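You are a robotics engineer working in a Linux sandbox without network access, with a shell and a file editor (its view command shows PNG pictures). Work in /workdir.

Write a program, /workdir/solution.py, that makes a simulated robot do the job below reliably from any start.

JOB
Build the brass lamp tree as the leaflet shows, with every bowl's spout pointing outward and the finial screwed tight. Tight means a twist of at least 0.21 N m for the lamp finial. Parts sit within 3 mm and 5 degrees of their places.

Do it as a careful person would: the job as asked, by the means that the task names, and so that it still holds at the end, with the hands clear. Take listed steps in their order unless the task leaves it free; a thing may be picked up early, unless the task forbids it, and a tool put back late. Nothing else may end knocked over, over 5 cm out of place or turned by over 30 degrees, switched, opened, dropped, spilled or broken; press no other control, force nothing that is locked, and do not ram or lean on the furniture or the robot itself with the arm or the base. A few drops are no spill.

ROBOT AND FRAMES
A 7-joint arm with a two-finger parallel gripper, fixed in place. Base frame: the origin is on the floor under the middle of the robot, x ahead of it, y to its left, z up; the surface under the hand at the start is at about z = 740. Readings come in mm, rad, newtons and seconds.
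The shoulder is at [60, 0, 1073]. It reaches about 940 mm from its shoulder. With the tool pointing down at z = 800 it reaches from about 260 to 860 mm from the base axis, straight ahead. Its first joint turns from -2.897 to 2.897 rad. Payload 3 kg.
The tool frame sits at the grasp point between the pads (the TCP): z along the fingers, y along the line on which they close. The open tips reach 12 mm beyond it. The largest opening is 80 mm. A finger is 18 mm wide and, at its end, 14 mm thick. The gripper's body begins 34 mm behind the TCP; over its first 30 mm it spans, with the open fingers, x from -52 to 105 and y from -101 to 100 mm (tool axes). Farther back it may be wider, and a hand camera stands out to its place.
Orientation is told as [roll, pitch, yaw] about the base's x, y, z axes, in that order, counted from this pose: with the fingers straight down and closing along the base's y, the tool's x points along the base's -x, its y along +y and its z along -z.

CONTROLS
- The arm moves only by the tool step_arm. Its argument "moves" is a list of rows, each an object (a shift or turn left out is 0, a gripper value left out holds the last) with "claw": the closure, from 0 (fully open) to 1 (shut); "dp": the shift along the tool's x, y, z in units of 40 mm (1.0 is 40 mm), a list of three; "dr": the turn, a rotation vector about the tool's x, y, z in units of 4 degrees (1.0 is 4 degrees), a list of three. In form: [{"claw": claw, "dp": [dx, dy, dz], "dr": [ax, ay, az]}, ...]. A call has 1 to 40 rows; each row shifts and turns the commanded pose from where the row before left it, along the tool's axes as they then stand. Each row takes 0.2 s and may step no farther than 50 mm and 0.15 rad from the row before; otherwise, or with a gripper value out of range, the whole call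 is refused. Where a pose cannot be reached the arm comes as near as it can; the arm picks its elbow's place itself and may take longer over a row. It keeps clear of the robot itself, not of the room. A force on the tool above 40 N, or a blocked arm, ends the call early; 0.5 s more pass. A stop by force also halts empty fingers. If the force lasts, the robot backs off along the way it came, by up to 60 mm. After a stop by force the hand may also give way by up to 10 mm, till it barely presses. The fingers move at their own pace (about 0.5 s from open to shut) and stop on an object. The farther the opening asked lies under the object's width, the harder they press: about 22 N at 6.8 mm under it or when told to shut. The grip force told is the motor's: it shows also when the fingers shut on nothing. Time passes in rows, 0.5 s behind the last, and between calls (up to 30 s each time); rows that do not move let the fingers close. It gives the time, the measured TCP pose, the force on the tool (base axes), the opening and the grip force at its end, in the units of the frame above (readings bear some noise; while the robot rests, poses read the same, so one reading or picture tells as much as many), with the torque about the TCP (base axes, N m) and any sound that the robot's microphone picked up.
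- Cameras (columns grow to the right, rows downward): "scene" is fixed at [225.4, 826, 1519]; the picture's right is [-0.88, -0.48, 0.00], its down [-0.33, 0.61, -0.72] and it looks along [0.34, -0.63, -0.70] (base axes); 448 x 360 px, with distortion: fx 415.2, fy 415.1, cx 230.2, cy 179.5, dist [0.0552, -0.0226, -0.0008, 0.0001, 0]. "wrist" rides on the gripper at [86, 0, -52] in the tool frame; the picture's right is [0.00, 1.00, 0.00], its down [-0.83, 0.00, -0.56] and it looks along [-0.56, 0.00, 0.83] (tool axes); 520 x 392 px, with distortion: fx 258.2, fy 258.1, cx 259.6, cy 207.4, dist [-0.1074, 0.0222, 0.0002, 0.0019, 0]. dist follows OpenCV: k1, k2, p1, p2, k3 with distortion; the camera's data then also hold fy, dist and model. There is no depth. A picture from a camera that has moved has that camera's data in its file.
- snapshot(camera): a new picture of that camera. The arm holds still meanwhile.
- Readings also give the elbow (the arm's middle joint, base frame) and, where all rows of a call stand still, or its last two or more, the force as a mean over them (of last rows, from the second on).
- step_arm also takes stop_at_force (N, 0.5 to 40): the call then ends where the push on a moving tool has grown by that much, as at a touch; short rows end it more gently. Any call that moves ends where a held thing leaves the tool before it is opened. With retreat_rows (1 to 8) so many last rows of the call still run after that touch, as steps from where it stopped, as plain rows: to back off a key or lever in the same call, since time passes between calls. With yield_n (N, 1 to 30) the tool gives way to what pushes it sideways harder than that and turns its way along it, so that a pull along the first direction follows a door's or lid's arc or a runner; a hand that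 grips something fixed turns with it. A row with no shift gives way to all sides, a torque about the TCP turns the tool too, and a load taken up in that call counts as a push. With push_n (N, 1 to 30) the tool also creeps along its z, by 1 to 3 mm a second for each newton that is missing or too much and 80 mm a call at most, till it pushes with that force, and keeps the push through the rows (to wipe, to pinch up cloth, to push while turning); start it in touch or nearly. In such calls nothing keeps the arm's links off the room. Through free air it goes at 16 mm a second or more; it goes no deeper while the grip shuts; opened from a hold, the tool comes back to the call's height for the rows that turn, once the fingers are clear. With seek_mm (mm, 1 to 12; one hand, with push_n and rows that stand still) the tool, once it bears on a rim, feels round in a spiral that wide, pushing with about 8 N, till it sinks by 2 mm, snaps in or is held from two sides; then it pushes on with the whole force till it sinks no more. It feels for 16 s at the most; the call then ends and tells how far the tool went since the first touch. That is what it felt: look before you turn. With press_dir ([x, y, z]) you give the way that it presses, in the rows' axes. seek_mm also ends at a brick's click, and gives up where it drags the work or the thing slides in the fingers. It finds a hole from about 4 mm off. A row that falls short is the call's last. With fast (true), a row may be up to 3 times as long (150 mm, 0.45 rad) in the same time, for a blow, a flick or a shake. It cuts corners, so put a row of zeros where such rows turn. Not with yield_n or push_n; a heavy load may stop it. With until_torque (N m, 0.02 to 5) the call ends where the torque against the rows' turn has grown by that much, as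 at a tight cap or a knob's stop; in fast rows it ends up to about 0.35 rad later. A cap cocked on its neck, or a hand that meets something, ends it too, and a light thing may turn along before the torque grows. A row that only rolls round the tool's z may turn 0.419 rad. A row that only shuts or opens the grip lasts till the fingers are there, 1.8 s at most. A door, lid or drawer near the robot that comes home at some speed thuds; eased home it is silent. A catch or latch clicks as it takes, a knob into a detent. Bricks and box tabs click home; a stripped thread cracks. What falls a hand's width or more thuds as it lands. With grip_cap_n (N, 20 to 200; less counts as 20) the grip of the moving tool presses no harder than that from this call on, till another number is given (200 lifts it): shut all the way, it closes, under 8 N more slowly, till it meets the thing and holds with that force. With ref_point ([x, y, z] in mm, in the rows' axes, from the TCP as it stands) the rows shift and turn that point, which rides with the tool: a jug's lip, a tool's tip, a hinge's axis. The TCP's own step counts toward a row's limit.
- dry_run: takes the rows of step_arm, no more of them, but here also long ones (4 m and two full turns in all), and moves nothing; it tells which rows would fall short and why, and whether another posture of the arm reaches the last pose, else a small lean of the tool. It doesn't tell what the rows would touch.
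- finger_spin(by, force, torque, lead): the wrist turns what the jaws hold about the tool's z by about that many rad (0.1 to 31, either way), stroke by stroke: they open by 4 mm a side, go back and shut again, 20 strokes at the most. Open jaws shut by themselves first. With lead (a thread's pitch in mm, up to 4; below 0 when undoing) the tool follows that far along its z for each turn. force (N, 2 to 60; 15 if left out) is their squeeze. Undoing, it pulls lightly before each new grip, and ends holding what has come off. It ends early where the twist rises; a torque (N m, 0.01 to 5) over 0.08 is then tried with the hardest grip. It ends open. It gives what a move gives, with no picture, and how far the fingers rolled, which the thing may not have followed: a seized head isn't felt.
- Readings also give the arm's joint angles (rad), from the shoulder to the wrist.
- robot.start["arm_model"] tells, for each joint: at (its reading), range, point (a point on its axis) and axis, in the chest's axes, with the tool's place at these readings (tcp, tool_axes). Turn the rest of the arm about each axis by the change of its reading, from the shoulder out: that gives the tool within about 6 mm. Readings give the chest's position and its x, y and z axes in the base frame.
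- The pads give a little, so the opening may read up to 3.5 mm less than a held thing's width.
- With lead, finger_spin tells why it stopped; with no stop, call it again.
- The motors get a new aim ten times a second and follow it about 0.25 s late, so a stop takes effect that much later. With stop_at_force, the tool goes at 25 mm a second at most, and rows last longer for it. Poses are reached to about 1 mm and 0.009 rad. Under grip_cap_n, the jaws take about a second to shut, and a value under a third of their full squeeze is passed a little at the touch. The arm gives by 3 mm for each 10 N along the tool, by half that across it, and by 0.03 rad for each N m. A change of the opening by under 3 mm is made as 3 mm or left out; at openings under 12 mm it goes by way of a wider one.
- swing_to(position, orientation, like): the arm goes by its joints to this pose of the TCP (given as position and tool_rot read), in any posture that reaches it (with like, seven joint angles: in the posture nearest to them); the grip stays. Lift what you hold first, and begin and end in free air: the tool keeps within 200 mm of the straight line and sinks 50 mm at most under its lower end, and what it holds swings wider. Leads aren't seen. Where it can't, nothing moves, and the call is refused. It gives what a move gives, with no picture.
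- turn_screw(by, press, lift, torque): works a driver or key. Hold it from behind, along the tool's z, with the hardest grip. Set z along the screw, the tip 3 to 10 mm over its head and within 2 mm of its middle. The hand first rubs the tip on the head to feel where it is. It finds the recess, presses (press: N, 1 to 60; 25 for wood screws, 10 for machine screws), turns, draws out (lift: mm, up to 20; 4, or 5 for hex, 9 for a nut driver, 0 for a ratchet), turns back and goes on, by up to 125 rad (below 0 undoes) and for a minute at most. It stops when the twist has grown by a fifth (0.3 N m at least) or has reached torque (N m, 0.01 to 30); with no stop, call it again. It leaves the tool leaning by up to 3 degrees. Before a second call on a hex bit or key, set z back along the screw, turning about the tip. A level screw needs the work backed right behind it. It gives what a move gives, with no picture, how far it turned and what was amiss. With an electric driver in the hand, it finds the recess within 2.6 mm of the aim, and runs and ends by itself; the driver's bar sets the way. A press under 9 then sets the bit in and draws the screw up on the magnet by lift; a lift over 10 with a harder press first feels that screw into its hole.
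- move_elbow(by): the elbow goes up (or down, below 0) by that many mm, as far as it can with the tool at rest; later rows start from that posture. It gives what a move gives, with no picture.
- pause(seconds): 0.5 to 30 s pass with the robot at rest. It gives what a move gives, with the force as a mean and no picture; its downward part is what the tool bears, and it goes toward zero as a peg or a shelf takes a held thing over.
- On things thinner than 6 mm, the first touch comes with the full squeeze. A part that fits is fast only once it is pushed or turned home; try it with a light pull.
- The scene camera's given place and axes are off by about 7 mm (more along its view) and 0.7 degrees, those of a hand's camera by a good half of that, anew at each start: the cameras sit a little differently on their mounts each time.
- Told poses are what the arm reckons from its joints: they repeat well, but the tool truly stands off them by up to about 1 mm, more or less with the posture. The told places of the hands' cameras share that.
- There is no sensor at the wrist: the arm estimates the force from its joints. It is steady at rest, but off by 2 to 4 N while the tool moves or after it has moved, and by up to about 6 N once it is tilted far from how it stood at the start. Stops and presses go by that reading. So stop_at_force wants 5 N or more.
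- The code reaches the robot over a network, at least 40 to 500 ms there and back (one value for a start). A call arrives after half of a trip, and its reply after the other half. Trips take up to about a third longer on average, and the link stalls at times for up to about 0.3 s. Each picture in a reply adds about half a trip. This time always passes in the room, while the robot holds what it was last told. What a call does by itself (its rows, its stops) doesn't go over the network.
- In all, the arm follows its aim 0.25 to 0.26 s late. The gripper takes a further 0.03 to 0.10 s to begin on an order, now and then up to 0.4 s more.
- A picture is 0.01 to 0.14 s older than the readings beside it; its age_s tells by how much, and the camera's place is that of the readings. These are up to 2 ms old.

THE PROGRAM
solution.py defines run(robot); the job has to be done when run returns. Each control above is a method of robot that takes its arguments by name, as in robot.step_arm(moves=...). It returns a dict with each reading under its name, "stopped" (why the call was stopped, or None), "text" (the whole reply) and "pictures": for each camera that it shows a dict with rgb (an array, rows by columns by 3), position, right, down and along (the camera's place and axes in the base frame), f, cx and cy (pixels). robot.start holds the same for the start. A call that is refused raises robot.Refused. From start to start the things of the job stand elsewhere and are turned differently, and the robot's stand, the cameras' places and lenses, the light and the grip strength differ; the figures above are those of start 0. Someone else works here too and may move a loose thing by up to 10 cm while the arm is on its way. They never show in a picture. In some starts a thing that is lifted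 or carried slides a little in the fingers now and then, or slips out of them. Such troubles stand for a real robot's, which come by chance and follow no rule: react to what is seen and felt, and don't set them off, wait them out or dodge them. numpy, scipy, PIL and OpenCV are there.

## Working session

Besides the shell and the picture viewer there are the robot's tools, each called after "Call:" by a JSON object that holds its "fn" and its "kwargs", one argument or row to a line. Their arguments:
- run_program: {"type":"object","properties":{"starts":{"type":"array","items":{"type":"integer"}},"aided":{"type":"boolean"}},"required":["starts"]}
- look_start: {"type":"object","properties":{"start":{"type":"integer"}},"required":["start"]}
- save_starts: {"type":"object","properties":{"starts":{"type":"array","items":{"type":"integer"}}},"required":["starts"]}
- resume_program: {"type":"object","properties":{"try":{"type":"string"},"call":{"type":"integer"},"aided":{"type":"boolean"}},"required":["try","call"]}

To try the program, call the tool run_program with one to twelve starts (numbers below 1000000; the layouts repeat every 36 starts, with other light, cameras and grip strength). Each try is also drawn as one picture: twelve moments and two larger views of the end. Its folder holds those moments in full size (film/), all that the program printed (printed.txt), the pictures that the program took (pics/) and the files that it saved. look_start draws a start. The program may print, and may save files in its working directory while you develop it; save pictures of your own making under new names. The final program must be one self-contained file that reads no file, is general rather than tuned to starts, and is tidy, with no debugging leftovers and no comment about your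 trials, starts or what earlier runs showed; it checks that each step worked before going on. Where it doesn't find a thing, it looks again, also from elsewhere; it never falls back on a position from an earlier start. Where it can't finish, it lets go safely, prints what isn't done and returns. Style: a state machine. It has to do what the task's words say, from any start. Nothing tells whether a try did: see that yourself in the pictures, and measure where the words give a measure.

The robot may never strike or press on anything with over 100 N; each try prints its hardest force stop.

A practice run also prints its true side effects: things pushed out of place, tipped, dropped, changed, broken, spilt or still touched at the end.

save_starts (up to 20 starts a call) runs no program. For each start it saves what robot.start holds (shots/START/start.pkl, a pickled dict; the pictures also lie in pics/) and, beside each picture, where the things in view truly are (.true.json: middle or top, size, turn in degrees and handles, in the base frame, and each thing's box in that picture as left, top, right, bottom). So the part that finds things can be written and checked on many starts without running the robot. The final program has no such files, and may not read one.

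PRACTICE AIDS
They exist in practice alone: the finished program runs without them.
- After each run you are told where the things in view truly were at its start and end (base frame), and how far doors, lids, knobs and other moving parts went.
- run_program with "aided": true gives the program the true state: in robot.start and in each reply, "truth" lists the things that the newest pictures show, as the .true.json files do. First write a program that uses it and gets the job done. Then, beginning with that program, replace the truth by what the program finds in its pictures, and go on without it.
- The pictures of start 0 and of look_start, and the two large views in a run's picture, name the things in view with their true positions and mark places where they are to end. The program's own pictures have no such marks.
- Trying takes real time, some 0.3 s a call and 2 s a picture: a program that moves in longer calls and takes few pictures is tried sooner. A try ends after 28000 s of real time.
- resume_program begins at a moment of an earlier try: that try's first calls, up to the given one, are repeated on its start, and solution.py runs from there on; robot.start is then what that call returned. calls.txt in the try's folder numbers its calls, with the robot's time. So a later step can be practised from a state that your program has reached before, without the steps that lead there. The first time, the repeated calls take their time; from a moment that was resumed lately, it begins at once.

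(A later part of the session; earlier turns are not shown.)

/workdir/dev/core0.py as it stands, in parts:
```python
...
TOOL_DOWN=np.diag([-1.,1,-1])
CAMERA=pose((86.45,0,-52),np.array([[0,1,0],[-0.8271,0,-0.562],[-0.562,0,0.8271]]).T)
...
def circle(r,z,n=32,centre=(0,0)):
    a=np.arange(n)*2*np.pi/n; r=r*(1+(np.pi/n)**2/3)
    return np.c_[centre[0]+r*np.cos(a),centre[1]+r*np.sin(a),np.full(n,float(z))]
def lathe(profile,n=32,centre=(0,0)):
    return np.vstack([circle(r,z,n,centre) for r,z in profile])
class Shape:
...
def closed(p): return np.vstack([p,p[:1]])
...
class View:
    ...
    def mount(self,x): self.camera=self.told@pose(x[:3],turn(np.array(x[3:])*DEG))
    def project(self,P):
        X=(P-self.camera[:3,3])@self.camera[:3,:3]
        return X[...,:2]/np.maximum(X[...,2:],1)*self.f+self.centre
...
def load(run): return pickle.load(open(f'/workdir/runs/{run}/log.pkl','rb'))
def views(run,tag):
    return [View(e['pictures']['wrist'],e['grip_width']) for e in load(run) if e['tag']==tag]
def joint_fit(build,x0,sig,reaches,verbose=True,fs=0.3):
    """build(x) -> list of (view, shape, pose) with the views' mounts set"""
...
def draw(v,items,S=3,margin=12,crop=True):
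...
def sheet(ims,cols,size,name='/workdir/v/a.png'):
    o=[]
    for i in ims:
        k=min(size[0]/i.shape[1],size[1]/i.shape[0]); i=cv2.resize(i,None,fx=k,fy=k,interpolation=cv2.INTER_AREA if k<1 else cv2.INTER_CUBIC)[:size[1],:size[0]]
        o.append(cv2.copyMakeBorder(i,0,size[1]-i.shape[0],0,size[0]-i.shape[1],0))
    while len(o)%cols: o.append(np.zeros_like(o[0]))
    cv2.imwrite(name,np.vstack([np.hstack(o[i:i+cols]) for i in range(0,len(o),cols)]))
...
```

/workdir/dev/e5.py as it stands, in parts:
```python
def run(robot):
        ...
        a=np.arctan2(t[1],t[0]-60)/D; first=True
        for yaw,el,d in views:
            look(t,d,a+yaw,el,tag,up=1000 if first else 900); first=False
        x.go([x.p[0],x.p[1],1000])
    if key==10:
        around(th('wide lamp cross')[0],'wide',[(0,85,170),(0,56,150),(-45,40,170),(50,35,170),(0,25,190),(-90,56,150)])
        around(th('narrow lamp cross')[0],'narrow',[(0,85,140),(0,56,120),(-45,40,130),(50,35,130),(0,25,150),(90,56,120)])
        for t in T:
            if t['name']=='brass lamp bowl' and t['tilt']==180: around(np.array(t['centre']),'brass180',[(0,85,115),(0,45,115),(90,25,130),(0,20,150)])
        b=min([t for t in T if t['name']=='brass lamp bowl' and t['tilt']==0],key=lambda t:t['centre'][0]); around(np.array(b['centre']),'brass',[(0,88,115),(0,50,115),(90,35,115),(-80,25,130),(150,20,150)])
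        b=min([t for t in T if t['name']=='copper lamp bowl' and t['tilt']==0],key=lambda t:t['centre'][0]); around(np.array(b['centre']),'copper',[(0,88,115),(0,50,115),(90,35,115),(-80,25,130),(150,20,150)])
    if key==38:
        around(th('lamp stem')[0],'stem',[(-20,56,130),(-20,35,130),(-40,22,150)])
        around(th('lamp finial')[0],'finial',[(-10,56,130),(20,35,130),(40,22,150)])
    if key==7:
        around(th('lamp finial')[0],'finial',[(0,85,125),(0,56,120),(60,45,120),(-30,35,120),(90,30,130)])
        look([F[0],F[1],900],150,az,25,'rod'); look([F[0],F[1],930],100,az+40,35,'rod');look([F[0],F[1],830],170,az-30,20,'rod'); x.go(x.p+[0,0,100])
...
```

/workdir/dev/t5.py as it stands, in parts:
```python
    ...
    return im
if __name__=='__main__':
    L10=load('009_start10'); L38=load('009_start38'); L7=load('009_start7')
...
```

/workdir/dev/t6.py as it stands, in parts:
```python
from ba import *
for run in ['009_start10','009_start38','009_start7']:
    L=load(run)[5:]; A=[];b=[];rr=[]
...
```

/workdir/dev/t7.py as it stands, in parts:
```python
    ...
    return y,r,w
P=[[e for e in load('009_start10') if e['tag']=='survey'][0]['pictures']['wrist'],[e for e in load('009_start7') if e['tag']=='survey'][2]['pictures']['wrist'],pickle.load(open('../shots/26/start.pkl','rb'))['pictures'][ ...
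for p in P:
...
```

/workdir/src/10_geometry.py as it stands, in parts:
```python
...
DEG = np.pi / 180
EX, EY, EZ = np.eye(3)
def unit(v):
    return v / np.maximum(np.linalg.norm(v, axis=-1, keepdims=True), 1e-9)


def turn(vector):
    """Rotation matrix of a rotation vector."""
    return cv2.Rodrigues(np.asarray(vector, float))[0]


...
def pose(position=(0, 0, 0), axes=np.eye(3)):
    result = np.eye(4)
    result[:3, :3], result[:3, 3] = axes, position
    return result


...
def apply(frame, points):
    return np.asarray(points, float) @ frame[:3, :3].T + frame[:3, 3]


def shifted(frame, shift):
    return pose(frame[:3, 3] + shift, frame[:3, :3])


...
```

View /workdir/start0/pics/000_scene.png

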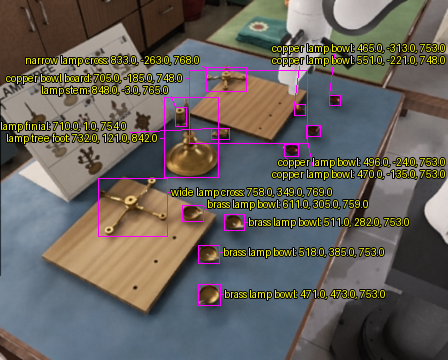

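```bash
cd /workdir; cat > dev/s1.py <<'E'
exec(open('/workdir/dev/core0.py').read())
L=load('009_start10')
ims=[e['pictures']['wrist']['rgb'][:,:,::-1] for e in L if e['tag'] in('fingers','foot','survey')]
sheet(ims,4,(400,300))
for e in L[:1]: print(e.keys(), e['pictures']['wrist'].keys())
print([t for t in L[14]['truth']][:4])
E
python dev/s1.py
```

```text
dict_keys(['tag', 'cam', 'stopped', 'text', 'clock', 'position', 'tool_rot', 'wrist_force', 'mean force', 'ft_torque', 'grip_width', 'gripper_force', 'joint angles', 'elbow', 'chest position', 'chest axes', 'truth', 'pictures', 'taken']) dict_keys(['position', 'right', 'down', 'along', 'f', 'cx', 'cy', 'fy', 'dist', 'model', 'age_s', 'rgb'])
[{'name': 'lamp tree foot', 'centre': [612.0, -6.0, 842.0], 'size': [146.0, 146.0, 204.0], 'yaw': -180.0, 'tilt': 0, 'foot_top_z': [740.0, 944.0]}, {'name': 'brass lamp bowl', 'centre': [483.0, 495.0, 749.0], 'size': [42.0, 50.0, 27.0], 'yaw': 163.0, 'tilt': 43, 'foot_top_z': [717.0, 782.0]}, {'name': 'brass lamp bowl', 'centre': [465.0, 110.0, 753.0], 'size': [42.0, 50.0, 27.0], 'yaw': 107.0, 'tilt': 180, 'foot_top_z': [740.0, 767.0]}, {'name': 'brass lamp bowl', 'centre': [402.0, 361.0, 753.0], 'size': [42.0, 50.0, 27.0], 'yaw': -134.0, 'tilt': 0, 'foot_top_z': [740.0, 767.0]}]
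```

View /workdir/v/a.png

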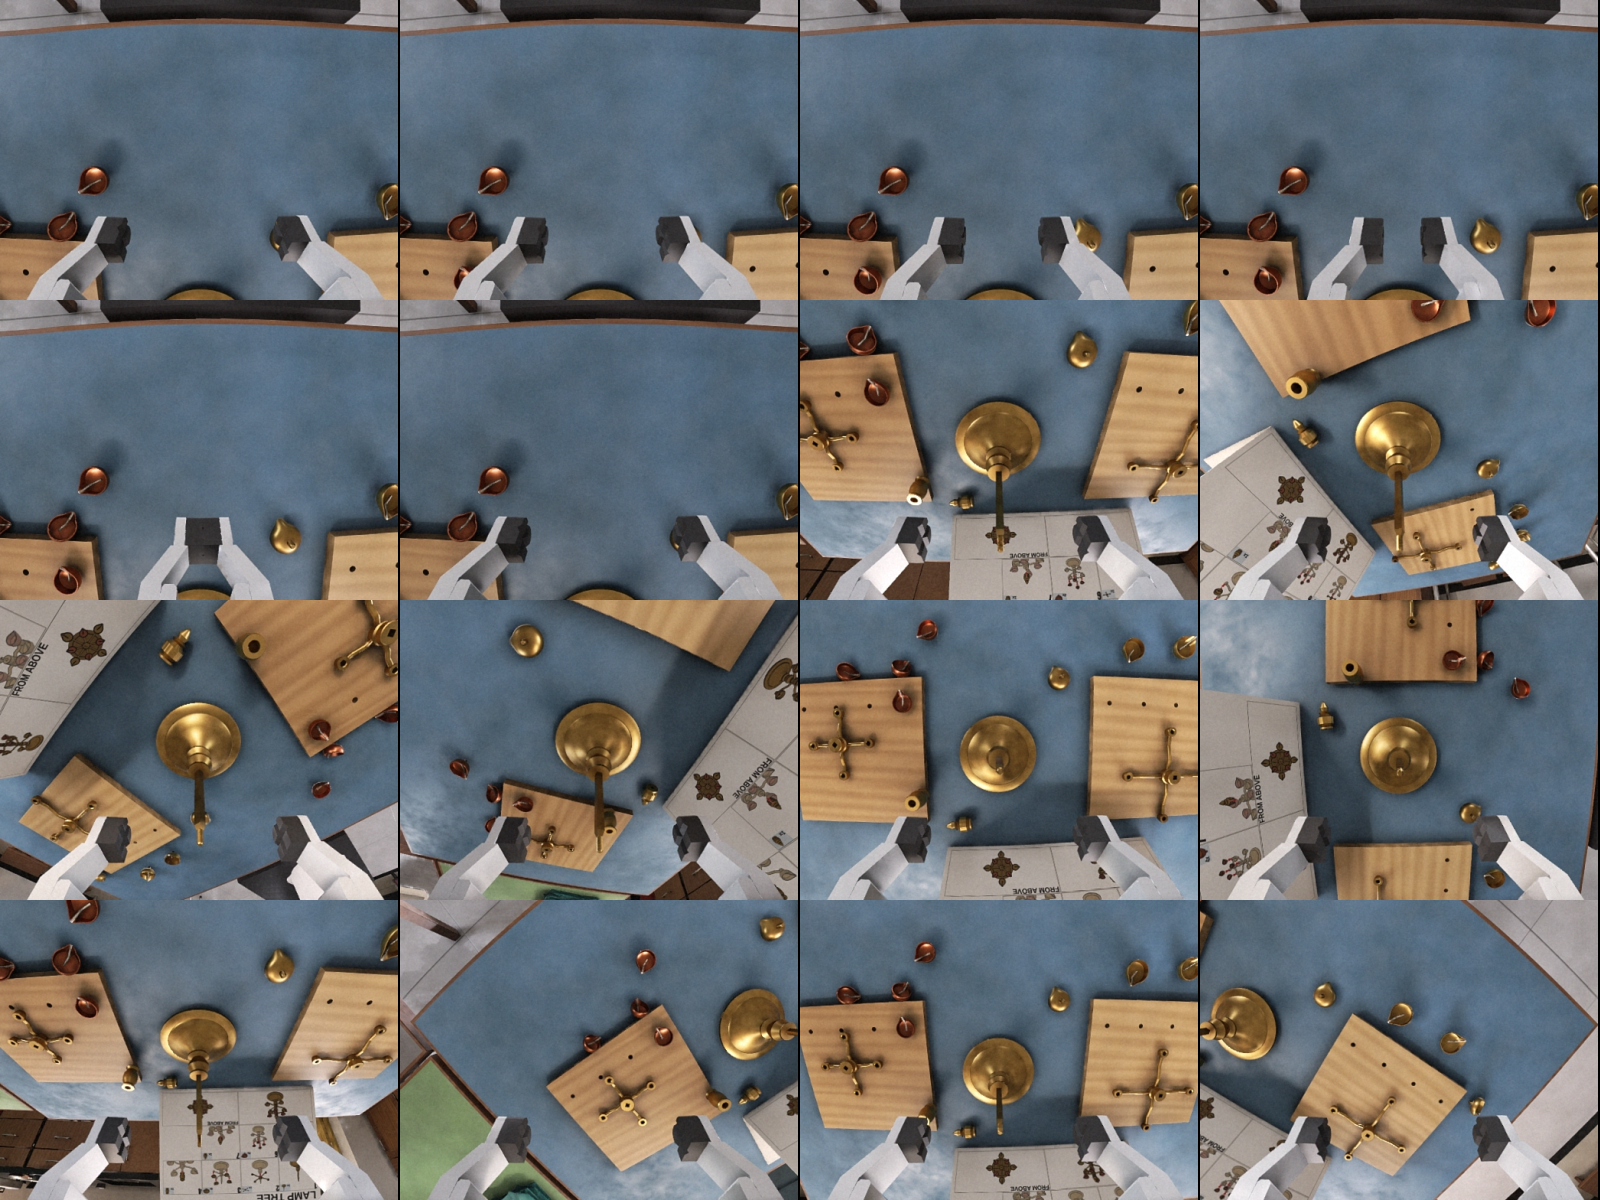

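```bash
cd /workdir; cat > dev/s2.py <<'E'
exec(open('/workdir/dev/core0.py').read())
MO={'009_start10':[-3.09,-0.34,-3.33,-0.32,0.78,0.1],'009_start38':[2.84,-1.9,2.93,-0.19,0.14,0.47],'009_start7':[-1.64,-1.82,6.29,-0.35,-0.26,0.04]}
def ortho(v,c,rr,zz,S,yaw=None):
    """resample on the vertical plane through c facing the camera"""
    d=unit((c-v.camera[:3,3])*[1,1,0]); t=np.cross(d,EZ)
    r=np.arange(rr[0]*S,rr[1]*S)/S; z=np.arange(zz[1]*S,zz[0]*S,-1)/S
    P=c+r[None,:,None]*t+z[:,None,None]*EZ
    u=v.project(P).astype(np.float32)
    im=cv2.remap(v.rgb,u[...,0],u[...,1],cv2.INTER_CUBIC)
    im=(255*(np.clip(im,0,255)[:,:,::-1]/255)**0.7).astype(np.uint8).copy()
    for k in range(int(np.ceil(zz[0]/10))*10,int(zz[1]),10):
        y=int((zz[1]-k)*S); cv2.line(im,(0,y),(8,y),(0,255,0)); cv2.putText(im,str(k),(10,y+4),0,0.4,(0,255,0))
    for k in range(int(np.ceil(rr[0]/10))*10,int(rr[1]),10):
        x=int((k-rr[0])*S); cv2.line(im,(x,0),(x,8),(0,255,0)); cv2.putText(im,str(k),(x-8,20),0,0.35,(0,255,0))
    return im
if __name__=='__main__':
    V=views('009_start7','rod')
    for v in V: v.mount(MO['009_start7'])
    L=load('009_start7'); F=[t for t in L[7]['truth'] if 'foot' in t['name']][0]; print(F)
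    c=np.array(F['centre'])*[1,1,0]+[0,0,740]
    ims=[ortho(V[2],c,(-80,80),(-30,120),5),ortho(V[0],c,(-25,25),(70,215),5),ortho(V[1],c,(-15,15),(160,212),14)]
    H=max(i.shape[0] for i in ims); cv2.imwrite('v/a.png',np.hstack([cv2.copyMakeBorder(i,0,H-i.shape[0],0,0,0) for i in ims]))
E
python dev/s2.py
```

```text
{'name': 'lamp tree foot', 'centre': [641.0, 50.0, 842.0], 'size': [146.0, 146.0, 204.0], 'yaw': -51.0, 'tilt': 0, 'foot_top_z': [740.0, 944.0]}
```

View /workdir/v/a.png

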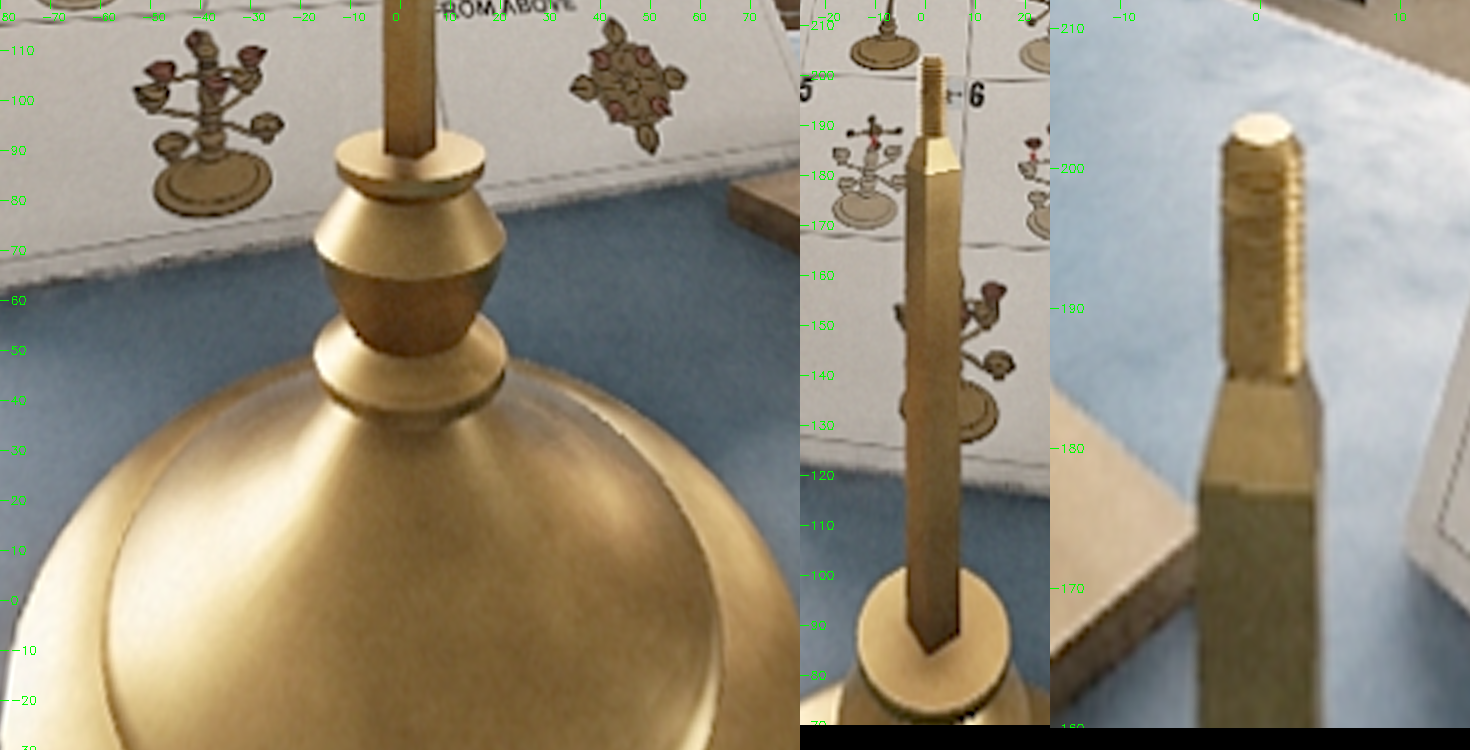

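```bash
cd /workdir; cat > dev/s3.py <<'E'
exec(open('/workdir/dev/core0.py').read())
from s2 import MO
FP=dict(A=(10.9,-12.9,7.9),B=(10,-8.2,8.7),C=(10.9,-12.8,-7),D=(10,-14.5,-6.7),E=(11.6,-23.7,-23.1),G=(10.1,-8.1,-6.4),H=(-5.9,-6.8,-7),I=(-9.1,0.2,-5.2),K=(6.4,0.4,11.3),F=(11.6,-25,-31),J=(-9,-15,-22))
ims=[]
for run,k in (('009_start10',4),('009_start10',2),('009_start38',3),('009_start7',0)):
    v=views(run,'fingers')[k]; v.mount(MO[run]); S=7
    c=v.project(apply(v.tool,np.array([0,-v.width/2-8,-12.]))).astype(int)
    x0,y0=c[0]-50,c[1]-60
    im=cv2.resize((255*(v.rgb[y0:y0+110,x0:x0+90,::-1]/255)**0.7).astype(np.uint8),None,fx=S,fy=S,interpolation=cv2.INTER_CUBIC)
    for n,p in FP.items():
        u=(v.project(apply(v.tool,np.array(p)-[0,v.width/2,0]))-[x0,y0]+0.5)*S
        cv2.circle(im,tuple(u.astype(int)),2,(0,255,0),-1); cv2.putText(im,n,tuple(u.astype(int)+4),0,0.5,(0,255,0))
    ims.append(im)
sheet(ims,4,(450,550))
E
cd dev; python s3.py
```

```text
(no output)
```

View /workdir/v/a.png

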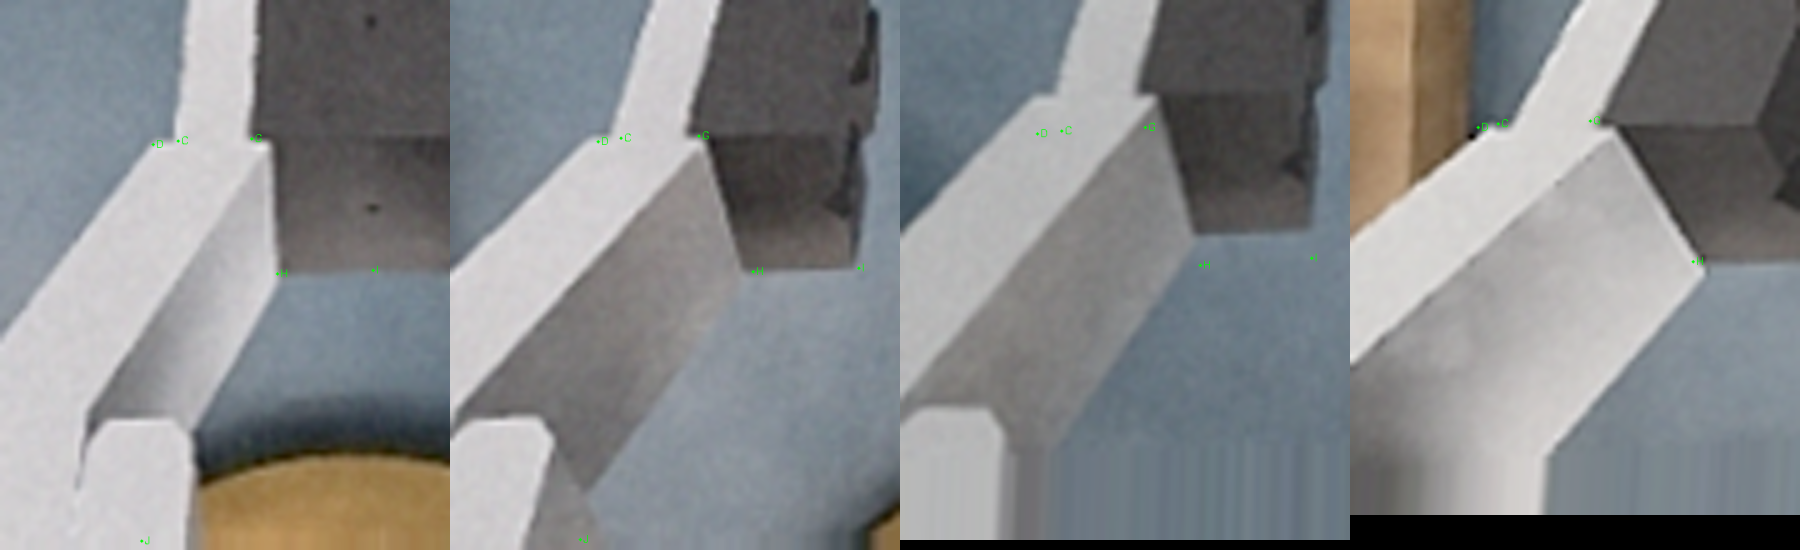

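```bash
cd /workdir; cat >> dev/core0.py <<'E'
def views(run,tag):
    out=[]
    for e in load(run):
        if e['tag']!=tag: continue
        v=View(e['pictures']['wrist'],e['grip_width']); v.e=e; out.append(v)
    L=load(run)
    off=np.median([np.array(e['pictures']['wrist']['position'])-View_tool(e) for e in L if 'wrist' in e['pictures']],axis=0)
    for v in out: v.told=shifted(v.told,-off); v.tool=shifted(v.tool,-off); v.camera=v.told
    return out
def View_tool(e):
    R=Rotation.from_euler('xyz',e['tool_rot']).as_matrix()@TOOL_DOWN
    return np.array(e['position'])+R@CAMERA[:3,3]
def square(h,z): return np.array([[h,h,z],[-h,h,z],[-h,-h,z],[h,-h,z]],float)
E
cat > dev/f1.py <<'E'
exec(open('/workdir/dev/core0.py').read())
from s2 import MO
from functools import lru_cache
runs=list(MO)
VF={r:views(r,'foot')+views(r,'rod') for r in runs}
FT={r:[t for t in VF[r][0].e['truth'] if 'foot' in t['name']][0] for r in runs}
@lru_cache(64)
def foot(p):
    R,h0,sq,z1,z2,s2,rt,zt,rs,zs,rk,zk=p
    return Shape([lathe([(R,0),(R,h0),(55,14),(19,46)],48),lathe([(10,50),(rk,zk),(11,82)]),lathe([(rs,85.5),(rs,zs)]),np.vstack([square(sq,80),square(sq,z1),square(s2,z2)]),lathe([(rt,186),(rt,zt-1),(rt-0.8,zt)],16)],
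      [(closed(circle(rs,zs)),EZ)])
p0=[73,3,4,180,187,3,3,204,15,88,19,72]; ps=[1,2,0.5,2,2,0.5,0.5,1,1,2,1,2]
x0=list(p0); sig=list(ps)
for r in runs:
    x0+=MO[r]+FT[r]['centre'][:2]+[740,FT[r]['yaw']]; sig+=[5,5,5,1,1,1,3,3,1,3]
def build(x):
    sh=foot(tuple(x[:12])); out=[]
    for i,r in enumerate(runs):
        y=x[12+10*i:22+10*i]; T=pose(y[6:9],turn(EZ*y[9]*DEG))
        for v in VF[r]: v.mount(y[:6]); out.append((v,sh,T))
    return out
x=joint_fit(build,x0,sig,[4,3,2,1.5,1.5])
print(x[:12].round(2)); print(x[12:].reshape(-1,10).round(2)); print([(FT[r]['centre'],FT[r]['yaw']) for r in runs])
B=build(x); sheet([draw(v,[(sh,T)]) for v,sh,T in B[14:]],5,(360,480))
pickle.dump(x,open('/workdir/dev/f1.pkl','wb'))
E
cd dev; time python f1.py
```

```text
n 4636 median 0.237 strong 0.94
[ 73.03   2.64   3.98 177.34 183.45   2.25   2.78 199.15  14.95  85.05  18.66  68.69]
[[  -2.8    -0.66   -4.85   -0.39    0.75    0.23  611.92   -5.95  745.22 -180.72]
 [   1.85   -1.5     1.56   -0.17    0.36    0.09  580.38 -422.3   744.18   45.93]
 [  -2.53   -2.31    5.82   -0.44   -0.1     0.04  641.01   48.12  744.68  -50.42]]
[([612.0, -6.0, 842.0], -180.0), ([580.0, -423.0, 842.0], 45.0), ([641.0, 50.0, 842.0], -51.0)]
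real	0m1.785s
user	0m2.170s
sys	0m0.448s
```

View /workdir/v/a.png

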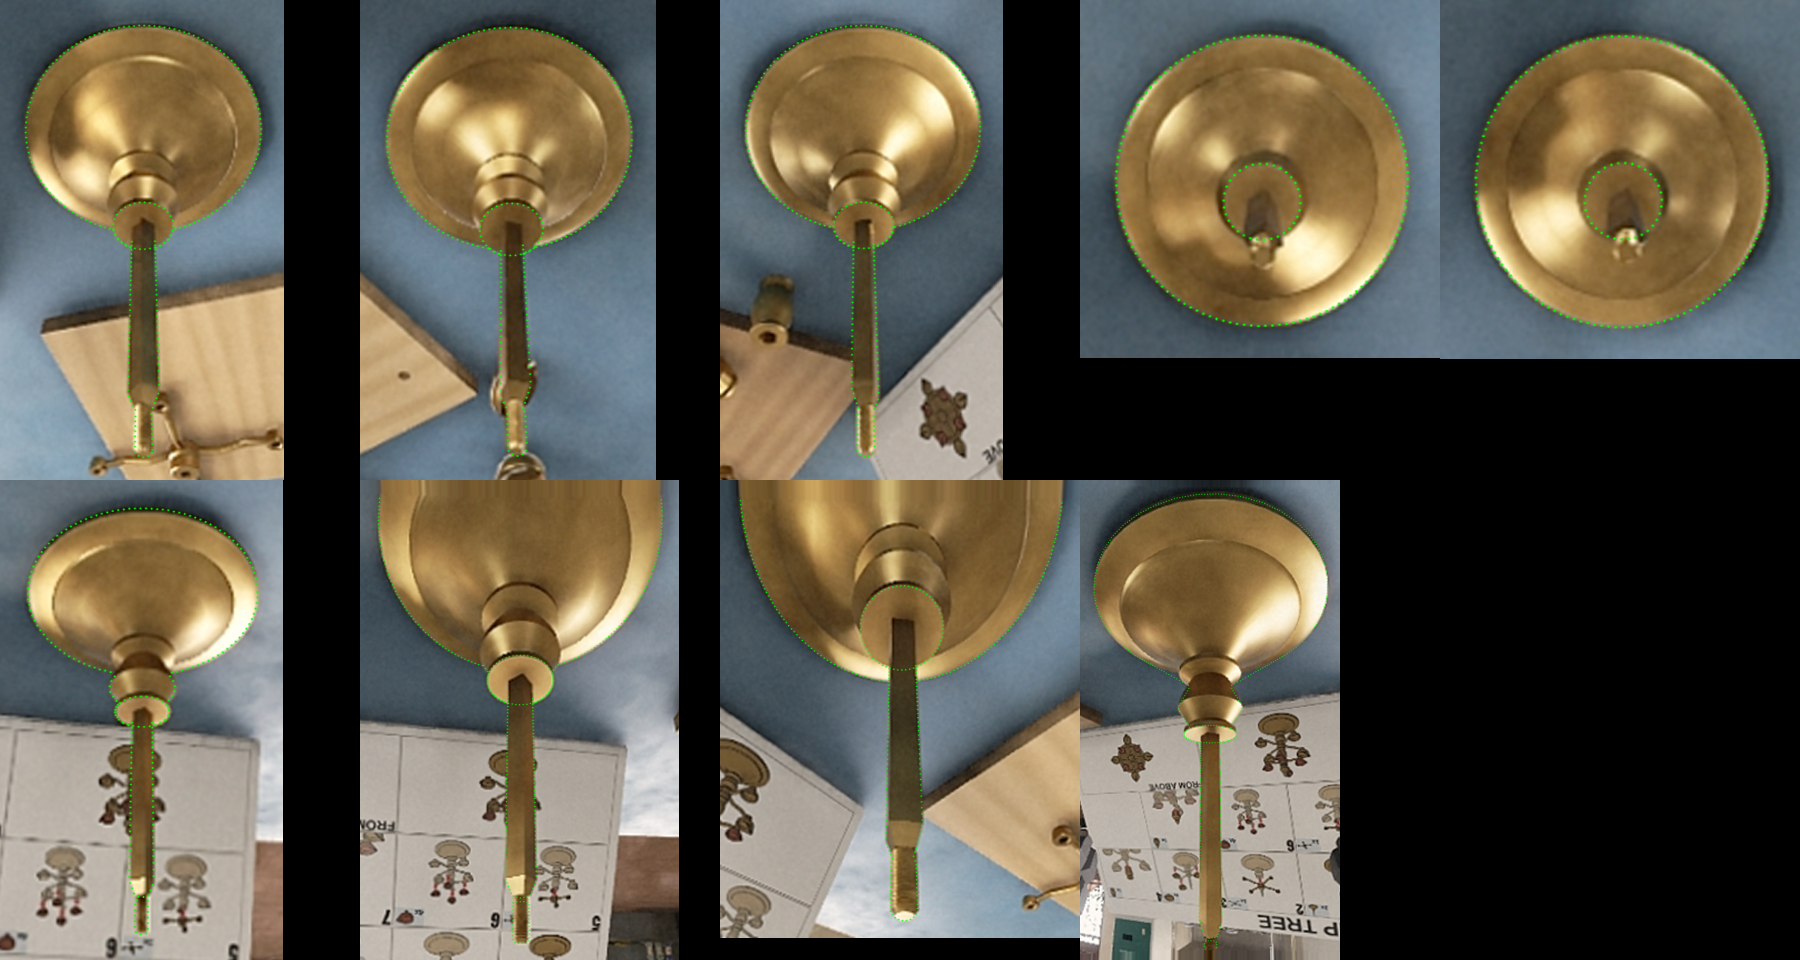

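```bash
cd /workdir; cat > dev/f2.py <<'E'
exec(open('/workdir/dev/core0.py').read())
from s2 import MO
from functools import lru_cache
runs=list(MO)
VF={r:views(r,'foot')+views(r,'rod') for r in runs}
VG={r:views(r,'fingers') for r in runs}
x1=pickle.load(open('/workdir/dev/f1.pkl','rb'))
@lru_cache(64)
def foot(p):
    R,h1,h0,sq,z1,z2,s2,rt,rs,zs,rk,zk=p; zt=204
    return Shape([lathe([(R,h1),(R,h0),(55,16),(19,48)],48),lathe([(10,52),(rk,zk),(11,84)]),lathe([(rs,87.5),(rs,zs)]),np.vstack([square(sq,80),square(sq,z1),square(s2,z2)]),lathe([(rt,186),(rt,zt-1),(rt-0.8,zt)],16)],
      [(closed(circle(rs,zs)),EZ)])
p0=[73,5,7.5,4,182,188.5,2.3,2.8,15,90,18.7,73.5]; ps=[1,2,2,0.5,2,2,0.5,0.5,1,2,1,2]
FP=dict(A=(10.9,-12.9,7.9),B=(10,-8.2,8.7),C=(10.9,-12.8,-7),D=(10,-14.5,-6.7),E=(11.6,-23.7,-23.1),G=(10.1,-8.1,-6.4),H=(-5.9,-6.8,-7),I=(-9.1,0.2,-5.2),K=(6.4,0.4,11.3),F=(11.6,-25,-31),J=(-6,-14,-20),L=(10,-7,-6.6))
N=list(FP); SEG=[('A','K',0.08,0.85),('A','C',0.1,0.9),('D','E',0.08,0.92),('E','F',0.15,0.9),('B','G',0.1,0.9),('H','I',0.15,0.8),('H','J',0.1,0.6),('L','H',0.1,0.9)]
@lru_cache(4096)
def fingers(p,w):
    P=dict(zip(N,np.array(p).reshape(-1,3))); L=[]
    for a,b,s,t in SEG:
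        l=np.array([P[a]+(P[b]-P[a])*s,P[a]+(P[b]-P[a])*t])-[0,w/2,0]
        L+=[(l,None),(l*[1,-1,1],None)]
    return Shape([],L)
nf=3*len(N)
f0=np.array([FP[n] for n in N]).ravel()
def build_f(x,with_foot=True):
    sh=foot(tuple(x[:12])); out=[]; fp=tuple(x[12:12+nf])
    for i,r in enumerate(runs):
        y=x[12+nf+10*i:22+nf+10*i]; T=pose(y[6:9],turn(EZ*y[9]*DEG))
        for v in VF[r]: v.mount(y[:6]); out.append((v,sh,T))
        for v in VG[r]: v.mount(y[:6]); out.append((v,fingers(fp,v.width),v.tool))
    return out
if __name__=='__main__':
    Y=x1[12:].reshape(-1,10).copy(); Y[:,8]=740
    # first bring each mount onto the rough finger model
    for i,r in enumerate(runs):
        def b(y):
            for v in VG[r]: v.mount(y)
            return [(v,fingers(tuple(f0),v.width),v.tool) for v in VG[r]]
        Y[i,:6]=joint_fit(b,Y[i,:6],[2,2,2,.1,.1,.1],[10,6,4,3]); print(Y[i,:6].round(2))
    x0=np.r_[p0,f0,Y.ravel()]; sig=np.r_[ps,np.full(nf,2.),np.tile([5,5,5,1,1,1,3,3,1,3],3)]
    x=joint_fit(build_f,x0,sig,[4,3,3,2,2,1.5,1.5,1.5])
    print(x[:12].round(2)); print(dict(zip(N,x[12:12+nf].reshape(-1,3).round(2).tolist()))); print(x[12+nf:].reshape(-1,10).round(2))
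    B=[b for b in build_f(x) if not b[1].spans]; sheet([draw(v,[(sh,T)],S=4) for v,sh,T in B[0:5:2]+B[7:10:2]+B[16:17]],2,(900,400))
    pickle.dump(x,open('/workdir/dev/f2.pkl','wb'))
E
cd dev; time python f2.py
```

```text
n 1025 median 0.485 strong 0.96
[-2.8   0.05 -2.53 -0.31  0.67  0.15]
n 1041 median 0.633 strong 0.99
[ 2.22  0.31  2.78 -0.02  0.24  0.25]
n 1058 median 0.478 strong 1.0
[-2.39 -1.84  6.79 -0.37 -0.22 -0.03]
n 7850 median 0.156 strong 0.92
[ 73.16   7.27   8.25   3.97 182.49 188.49   2.21   2.78  14.98  90.13  18.97  74.17]
{'A': [8.91, -14.29, 9.7], 'B': [9.08, -9.32, 8.71], 'C': [9.02, -14.35, -7.01], 'D': [9.02, -15.65, -6.12], 'E': [10.47, -25.31, -22.87], 'G': [9.01, -9.46, -6.38], 'H': [-8.95, -8.05, -6.16], 'I': [-8.89, 0.21, -5.28], 'K': [4.91, -0.2, 12.27], 'F': [10.56, -25.2, -31.01], 'J': [-10.04, -15.21, -18.97], 'L': [10.01, -7.93, -6.37]}
[[  -3.13   -0.3    -3.56   -0.33    0.81    0.13  611.95   -5.95  739.79 -180.85]
 [   2.24   -0.03    1.84   -0.03    0.28    0.27  580.36 -422.23  739.88   46.1 ]
 [  -2.58   -2.41    5.93   -0.46   -0.11   -0.01  641.09   48.02  739.66  -51.1 ]]
real	0m4.598s
user	0m5.425s
sys	0m0.717s
```

View /workdir/v/a.png

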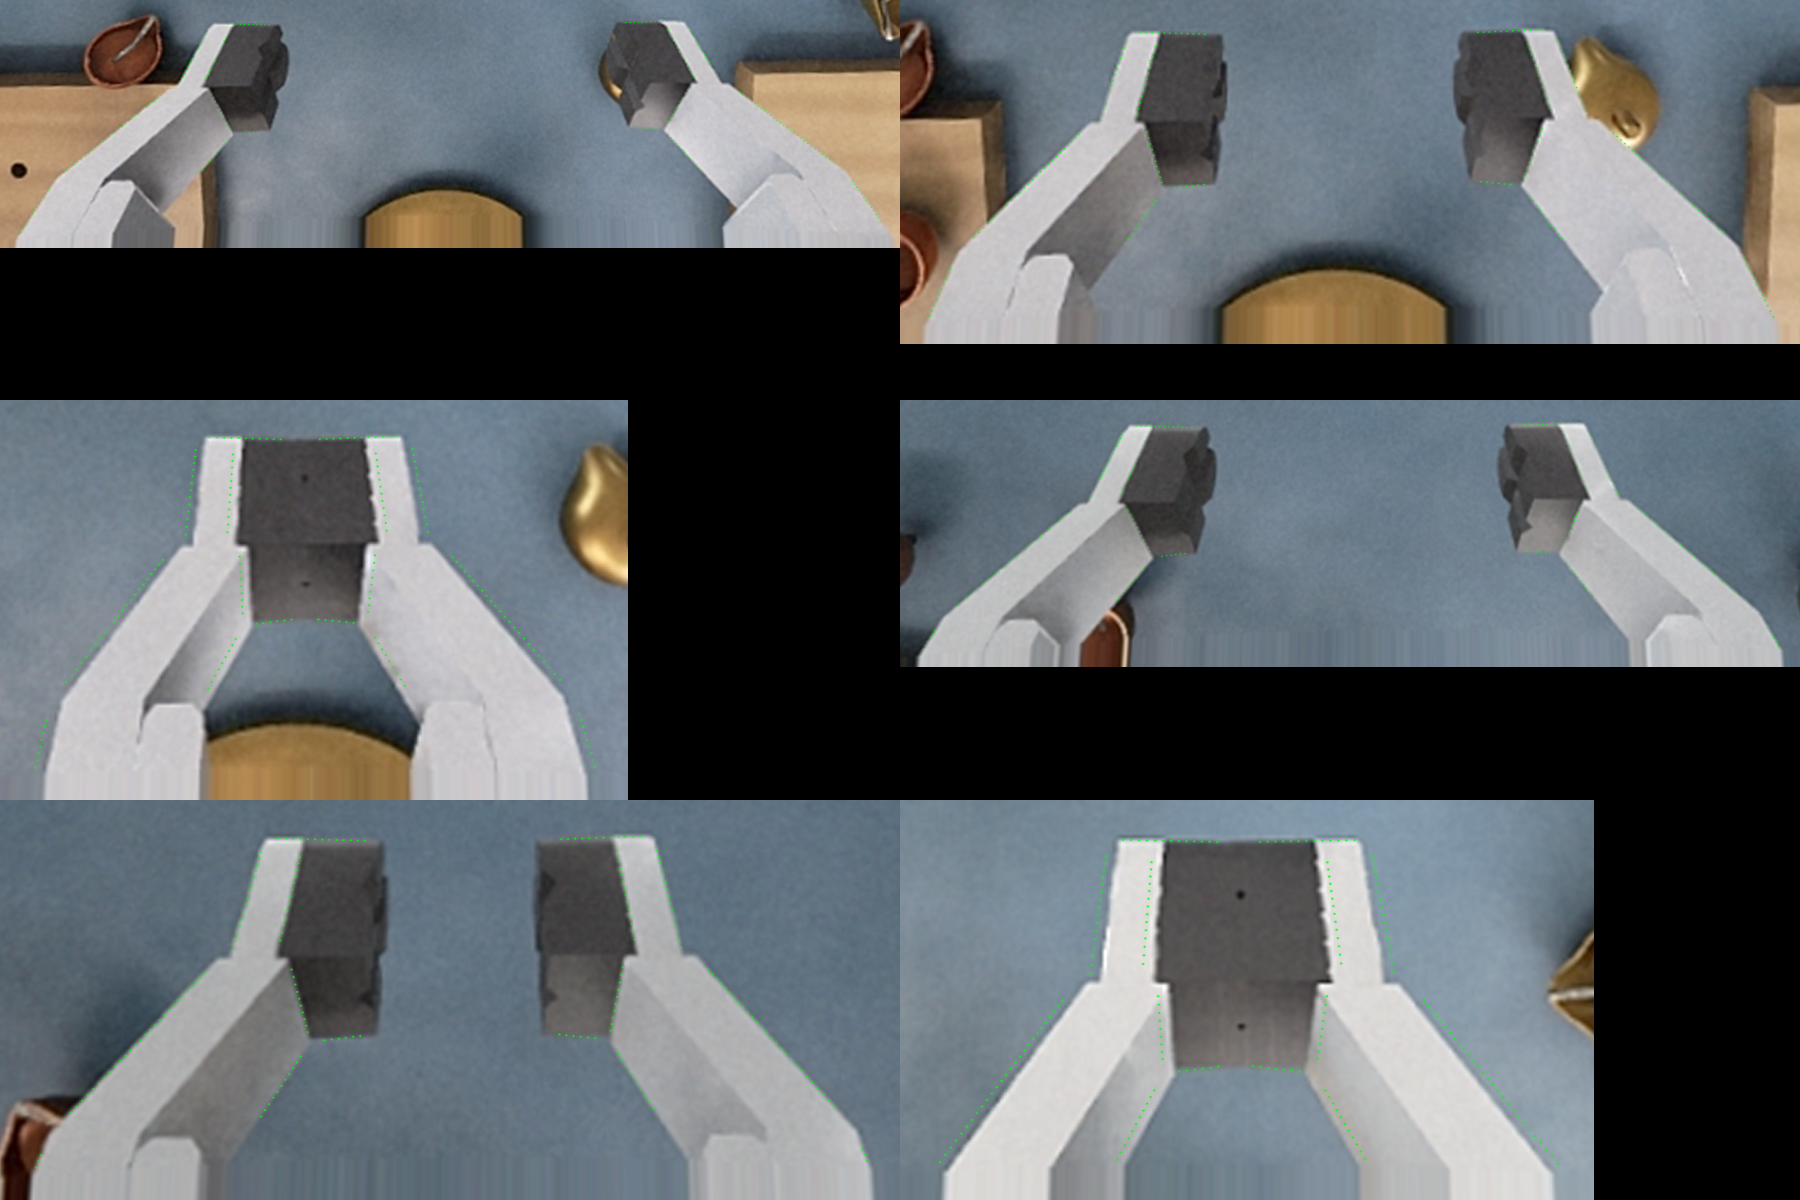

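```bash
cd /workdir/dev; sed -i "s/VG={r:views(r,'fingers') for r in runs}/VG={r:[v for v in views(r,'fingers') if v.width>5] for r in runs}/" f2.py; python f2.py | tail -6
cat > s4.py <<'E'
exec(open('/workdir/dev/core0.py').read())
from s2 import ortho
x=pickle.load(open('/workdir/dev/f2.pkl','rb'))[48:].reshape(-1,10)
MO=dict(zip(['009_start10','009_start38','009_start7'],x[:,:6]))
def get(run,tag):
    V=views(run,tag)
    for v in V: v.mount(MO[run])
    return V
def top(v,c,r,S):
    a=np.arange(-r*S,r*S)/S
    P=c+a[None,:,None]*EX-a[:,None,None]*EY
    u=v.project(P).astype(np.float32)
    im=cv2.remap(v.rgb,u[...,0],u[...,1],cv2.INTER_CUBIC)
    im=(255*(np.clip(im,0,255)[:,:,::-1]/255)**0.7).astype(np.uint8).copy()
    for k in range(-int(r//10)*10,int(r),10):
        x=int((k+r)*S); cv2.line(im,(x,0),(x,8),(0,255,0)); cv2.putText(im,str(k),(x-8,20),0,0.35,(0,255,0)); cv2.line(im,(0,x),(8,x),(0,255,0))
    return im
def near(v,name):
    T=[t for t in v.e['truth'] if name in t['name']]
    return min(T,key=lambda t:np.linalg.norm(v.project(np.array(t['centre']))-v.centre))
if __name__=='__main__':
    ims=[]
    for tag,r in (('brass',33),('copper',33)):
        V=get('009_start10',tag); t=near(V[0],tag); print(t); c=np.array(t['centre'])
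        ims.append(top(V[0],c+[0,0,12],r,6))
        for v in V[2:5]: ims.append(ortho(v,c*[1,1,0]+[0,0,t['foot_top_z'][0]],(-r,r),(-20,46),6))
    V=get('009_start10','brass180'); print(len(V),near(V[0],'brass'))
    sheet(ims,4,(450,450))
E
python s4.py
```

```text
n 7379 median 0.157 strong 0.96
[ 73.16   7.29   8.25   3.97 182.49 188.42   2.24   2.77  14.98  90.13  18.99  74.14]
{'A': [8.9, -14.31, 9.72], 'B': [9.04, -9.35, 8.71], 'C': [9.03, -14.35, -7.01], 'D': [9.02, -15.67, -6.11], 'E': [10.46, -25.33, -22.85], 'G': [9.0, -9.47, -6.39], 'H': [-8.96, -8.06, -6.15], 'I': [-8.86, 0.21, -5.26], 'K': [5.21, -0.03, 12.06], 'F': [10.57, -25.2, -31.02], 'J': [-10.01, -15.23, -18.99], 'L': [10.01, -7.95, -6.33]}
[[  -3.12   -0.32   -3.56   -0.33    0.81    0.13  611.95   -5.95  739.78 -180.51]
 [   2.25   -0.05    1.85   -0.03    0.28    0.27  580.36 -422.23  739.86   46.07]
 [  -2.58   -2.43    5.94   -0.47   -0.11   -0.01  641.09   48.01  739.65  -51.09]]
{'name': 'brass lamp bowl', 'centre': [402.0, 361.0, 753.0], 'size': [42.0, 50.0, 27.0], 'yaw': -134.0, 'tilt': 0, 'foot_top_z': [740.0, 767.0]}
{'name': 'copper lamp bowl', 'centre': [385.0, -133.0, 753.0], 'size': [35.0, 42.0, 27.0], 'yaw': 37.0, 'tilt': 0, 'foot_top_z': [740.0, 767.0]}
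3 {'name': 'brass lamp bowl', 'centre': [375.0, 87.0, 753.0], 'size': [42.0, 50.0, 27.0], 'yaw': 107.0, 'tilt': 180, 'foot_top_z': [740.0, 767.0]}
```

View /workdir/v/a.png

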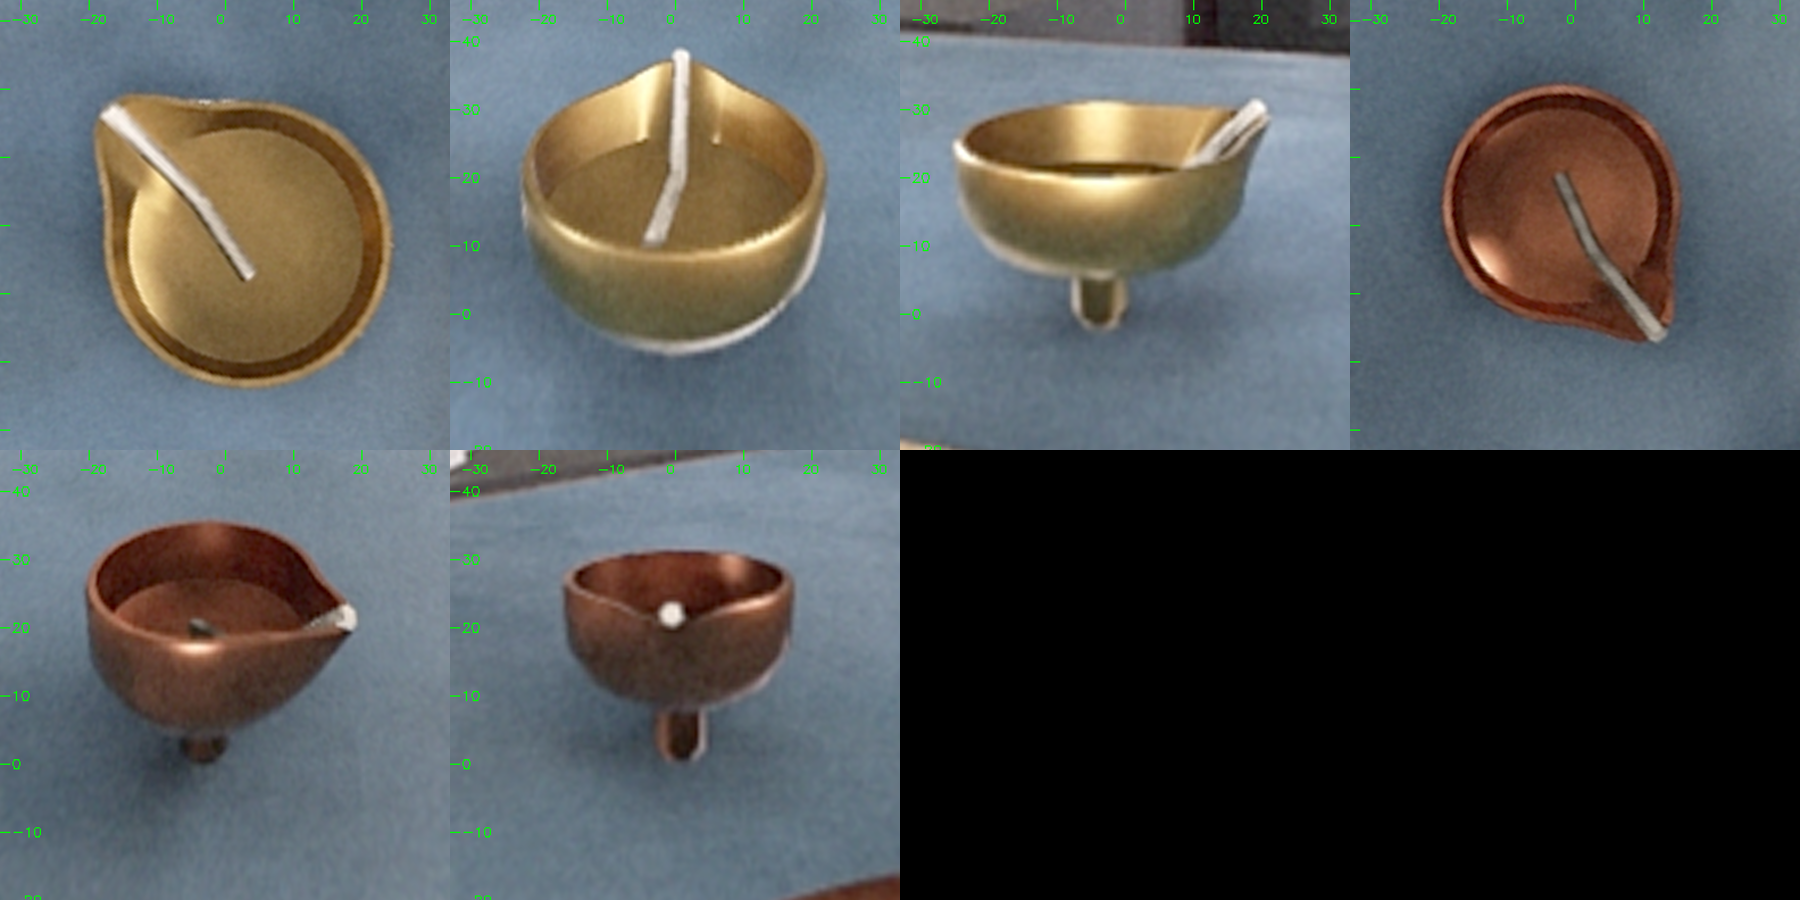

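```bash
cd /workdir/dev; cat > s5.py <<'E'
from s4 import *
ims=[]
for tag,r in (('wide',105),('narrow',75)):
    V=get('009_start10',tag); t=near(V[0],tag); print(t,len(V)); c=np.array(t['centre'])
    ims.append(top(V[0],c+[0,0,8],r,300/r))
    for v in V[2:5:2]: ims.append(ortho(v,c*[1,1,0]+[0,0,756],(-r,r),(-r*.8,r*.8),300/r))
sheet(ims,3,(600,600))
E
python s5.py
```

```text
{'name': 'wide lamp cross', 'centre': [657.0, 333.0, 769.0], 'size': [195.0, 195.0, 26.0], 'yaw': -1.0, 'tilt': 0, 'foot_top_z': [756.0, 782.0]} 5
{'name': 'narrow lamp cross', 'centre': [587.0, -308.0, 768.0], 'size': [139.0, 139.0, 24.0], 'yaw': -89.0, 'tilt': 0, 'foot_top_z': [756.0, 780.0]} 6
```

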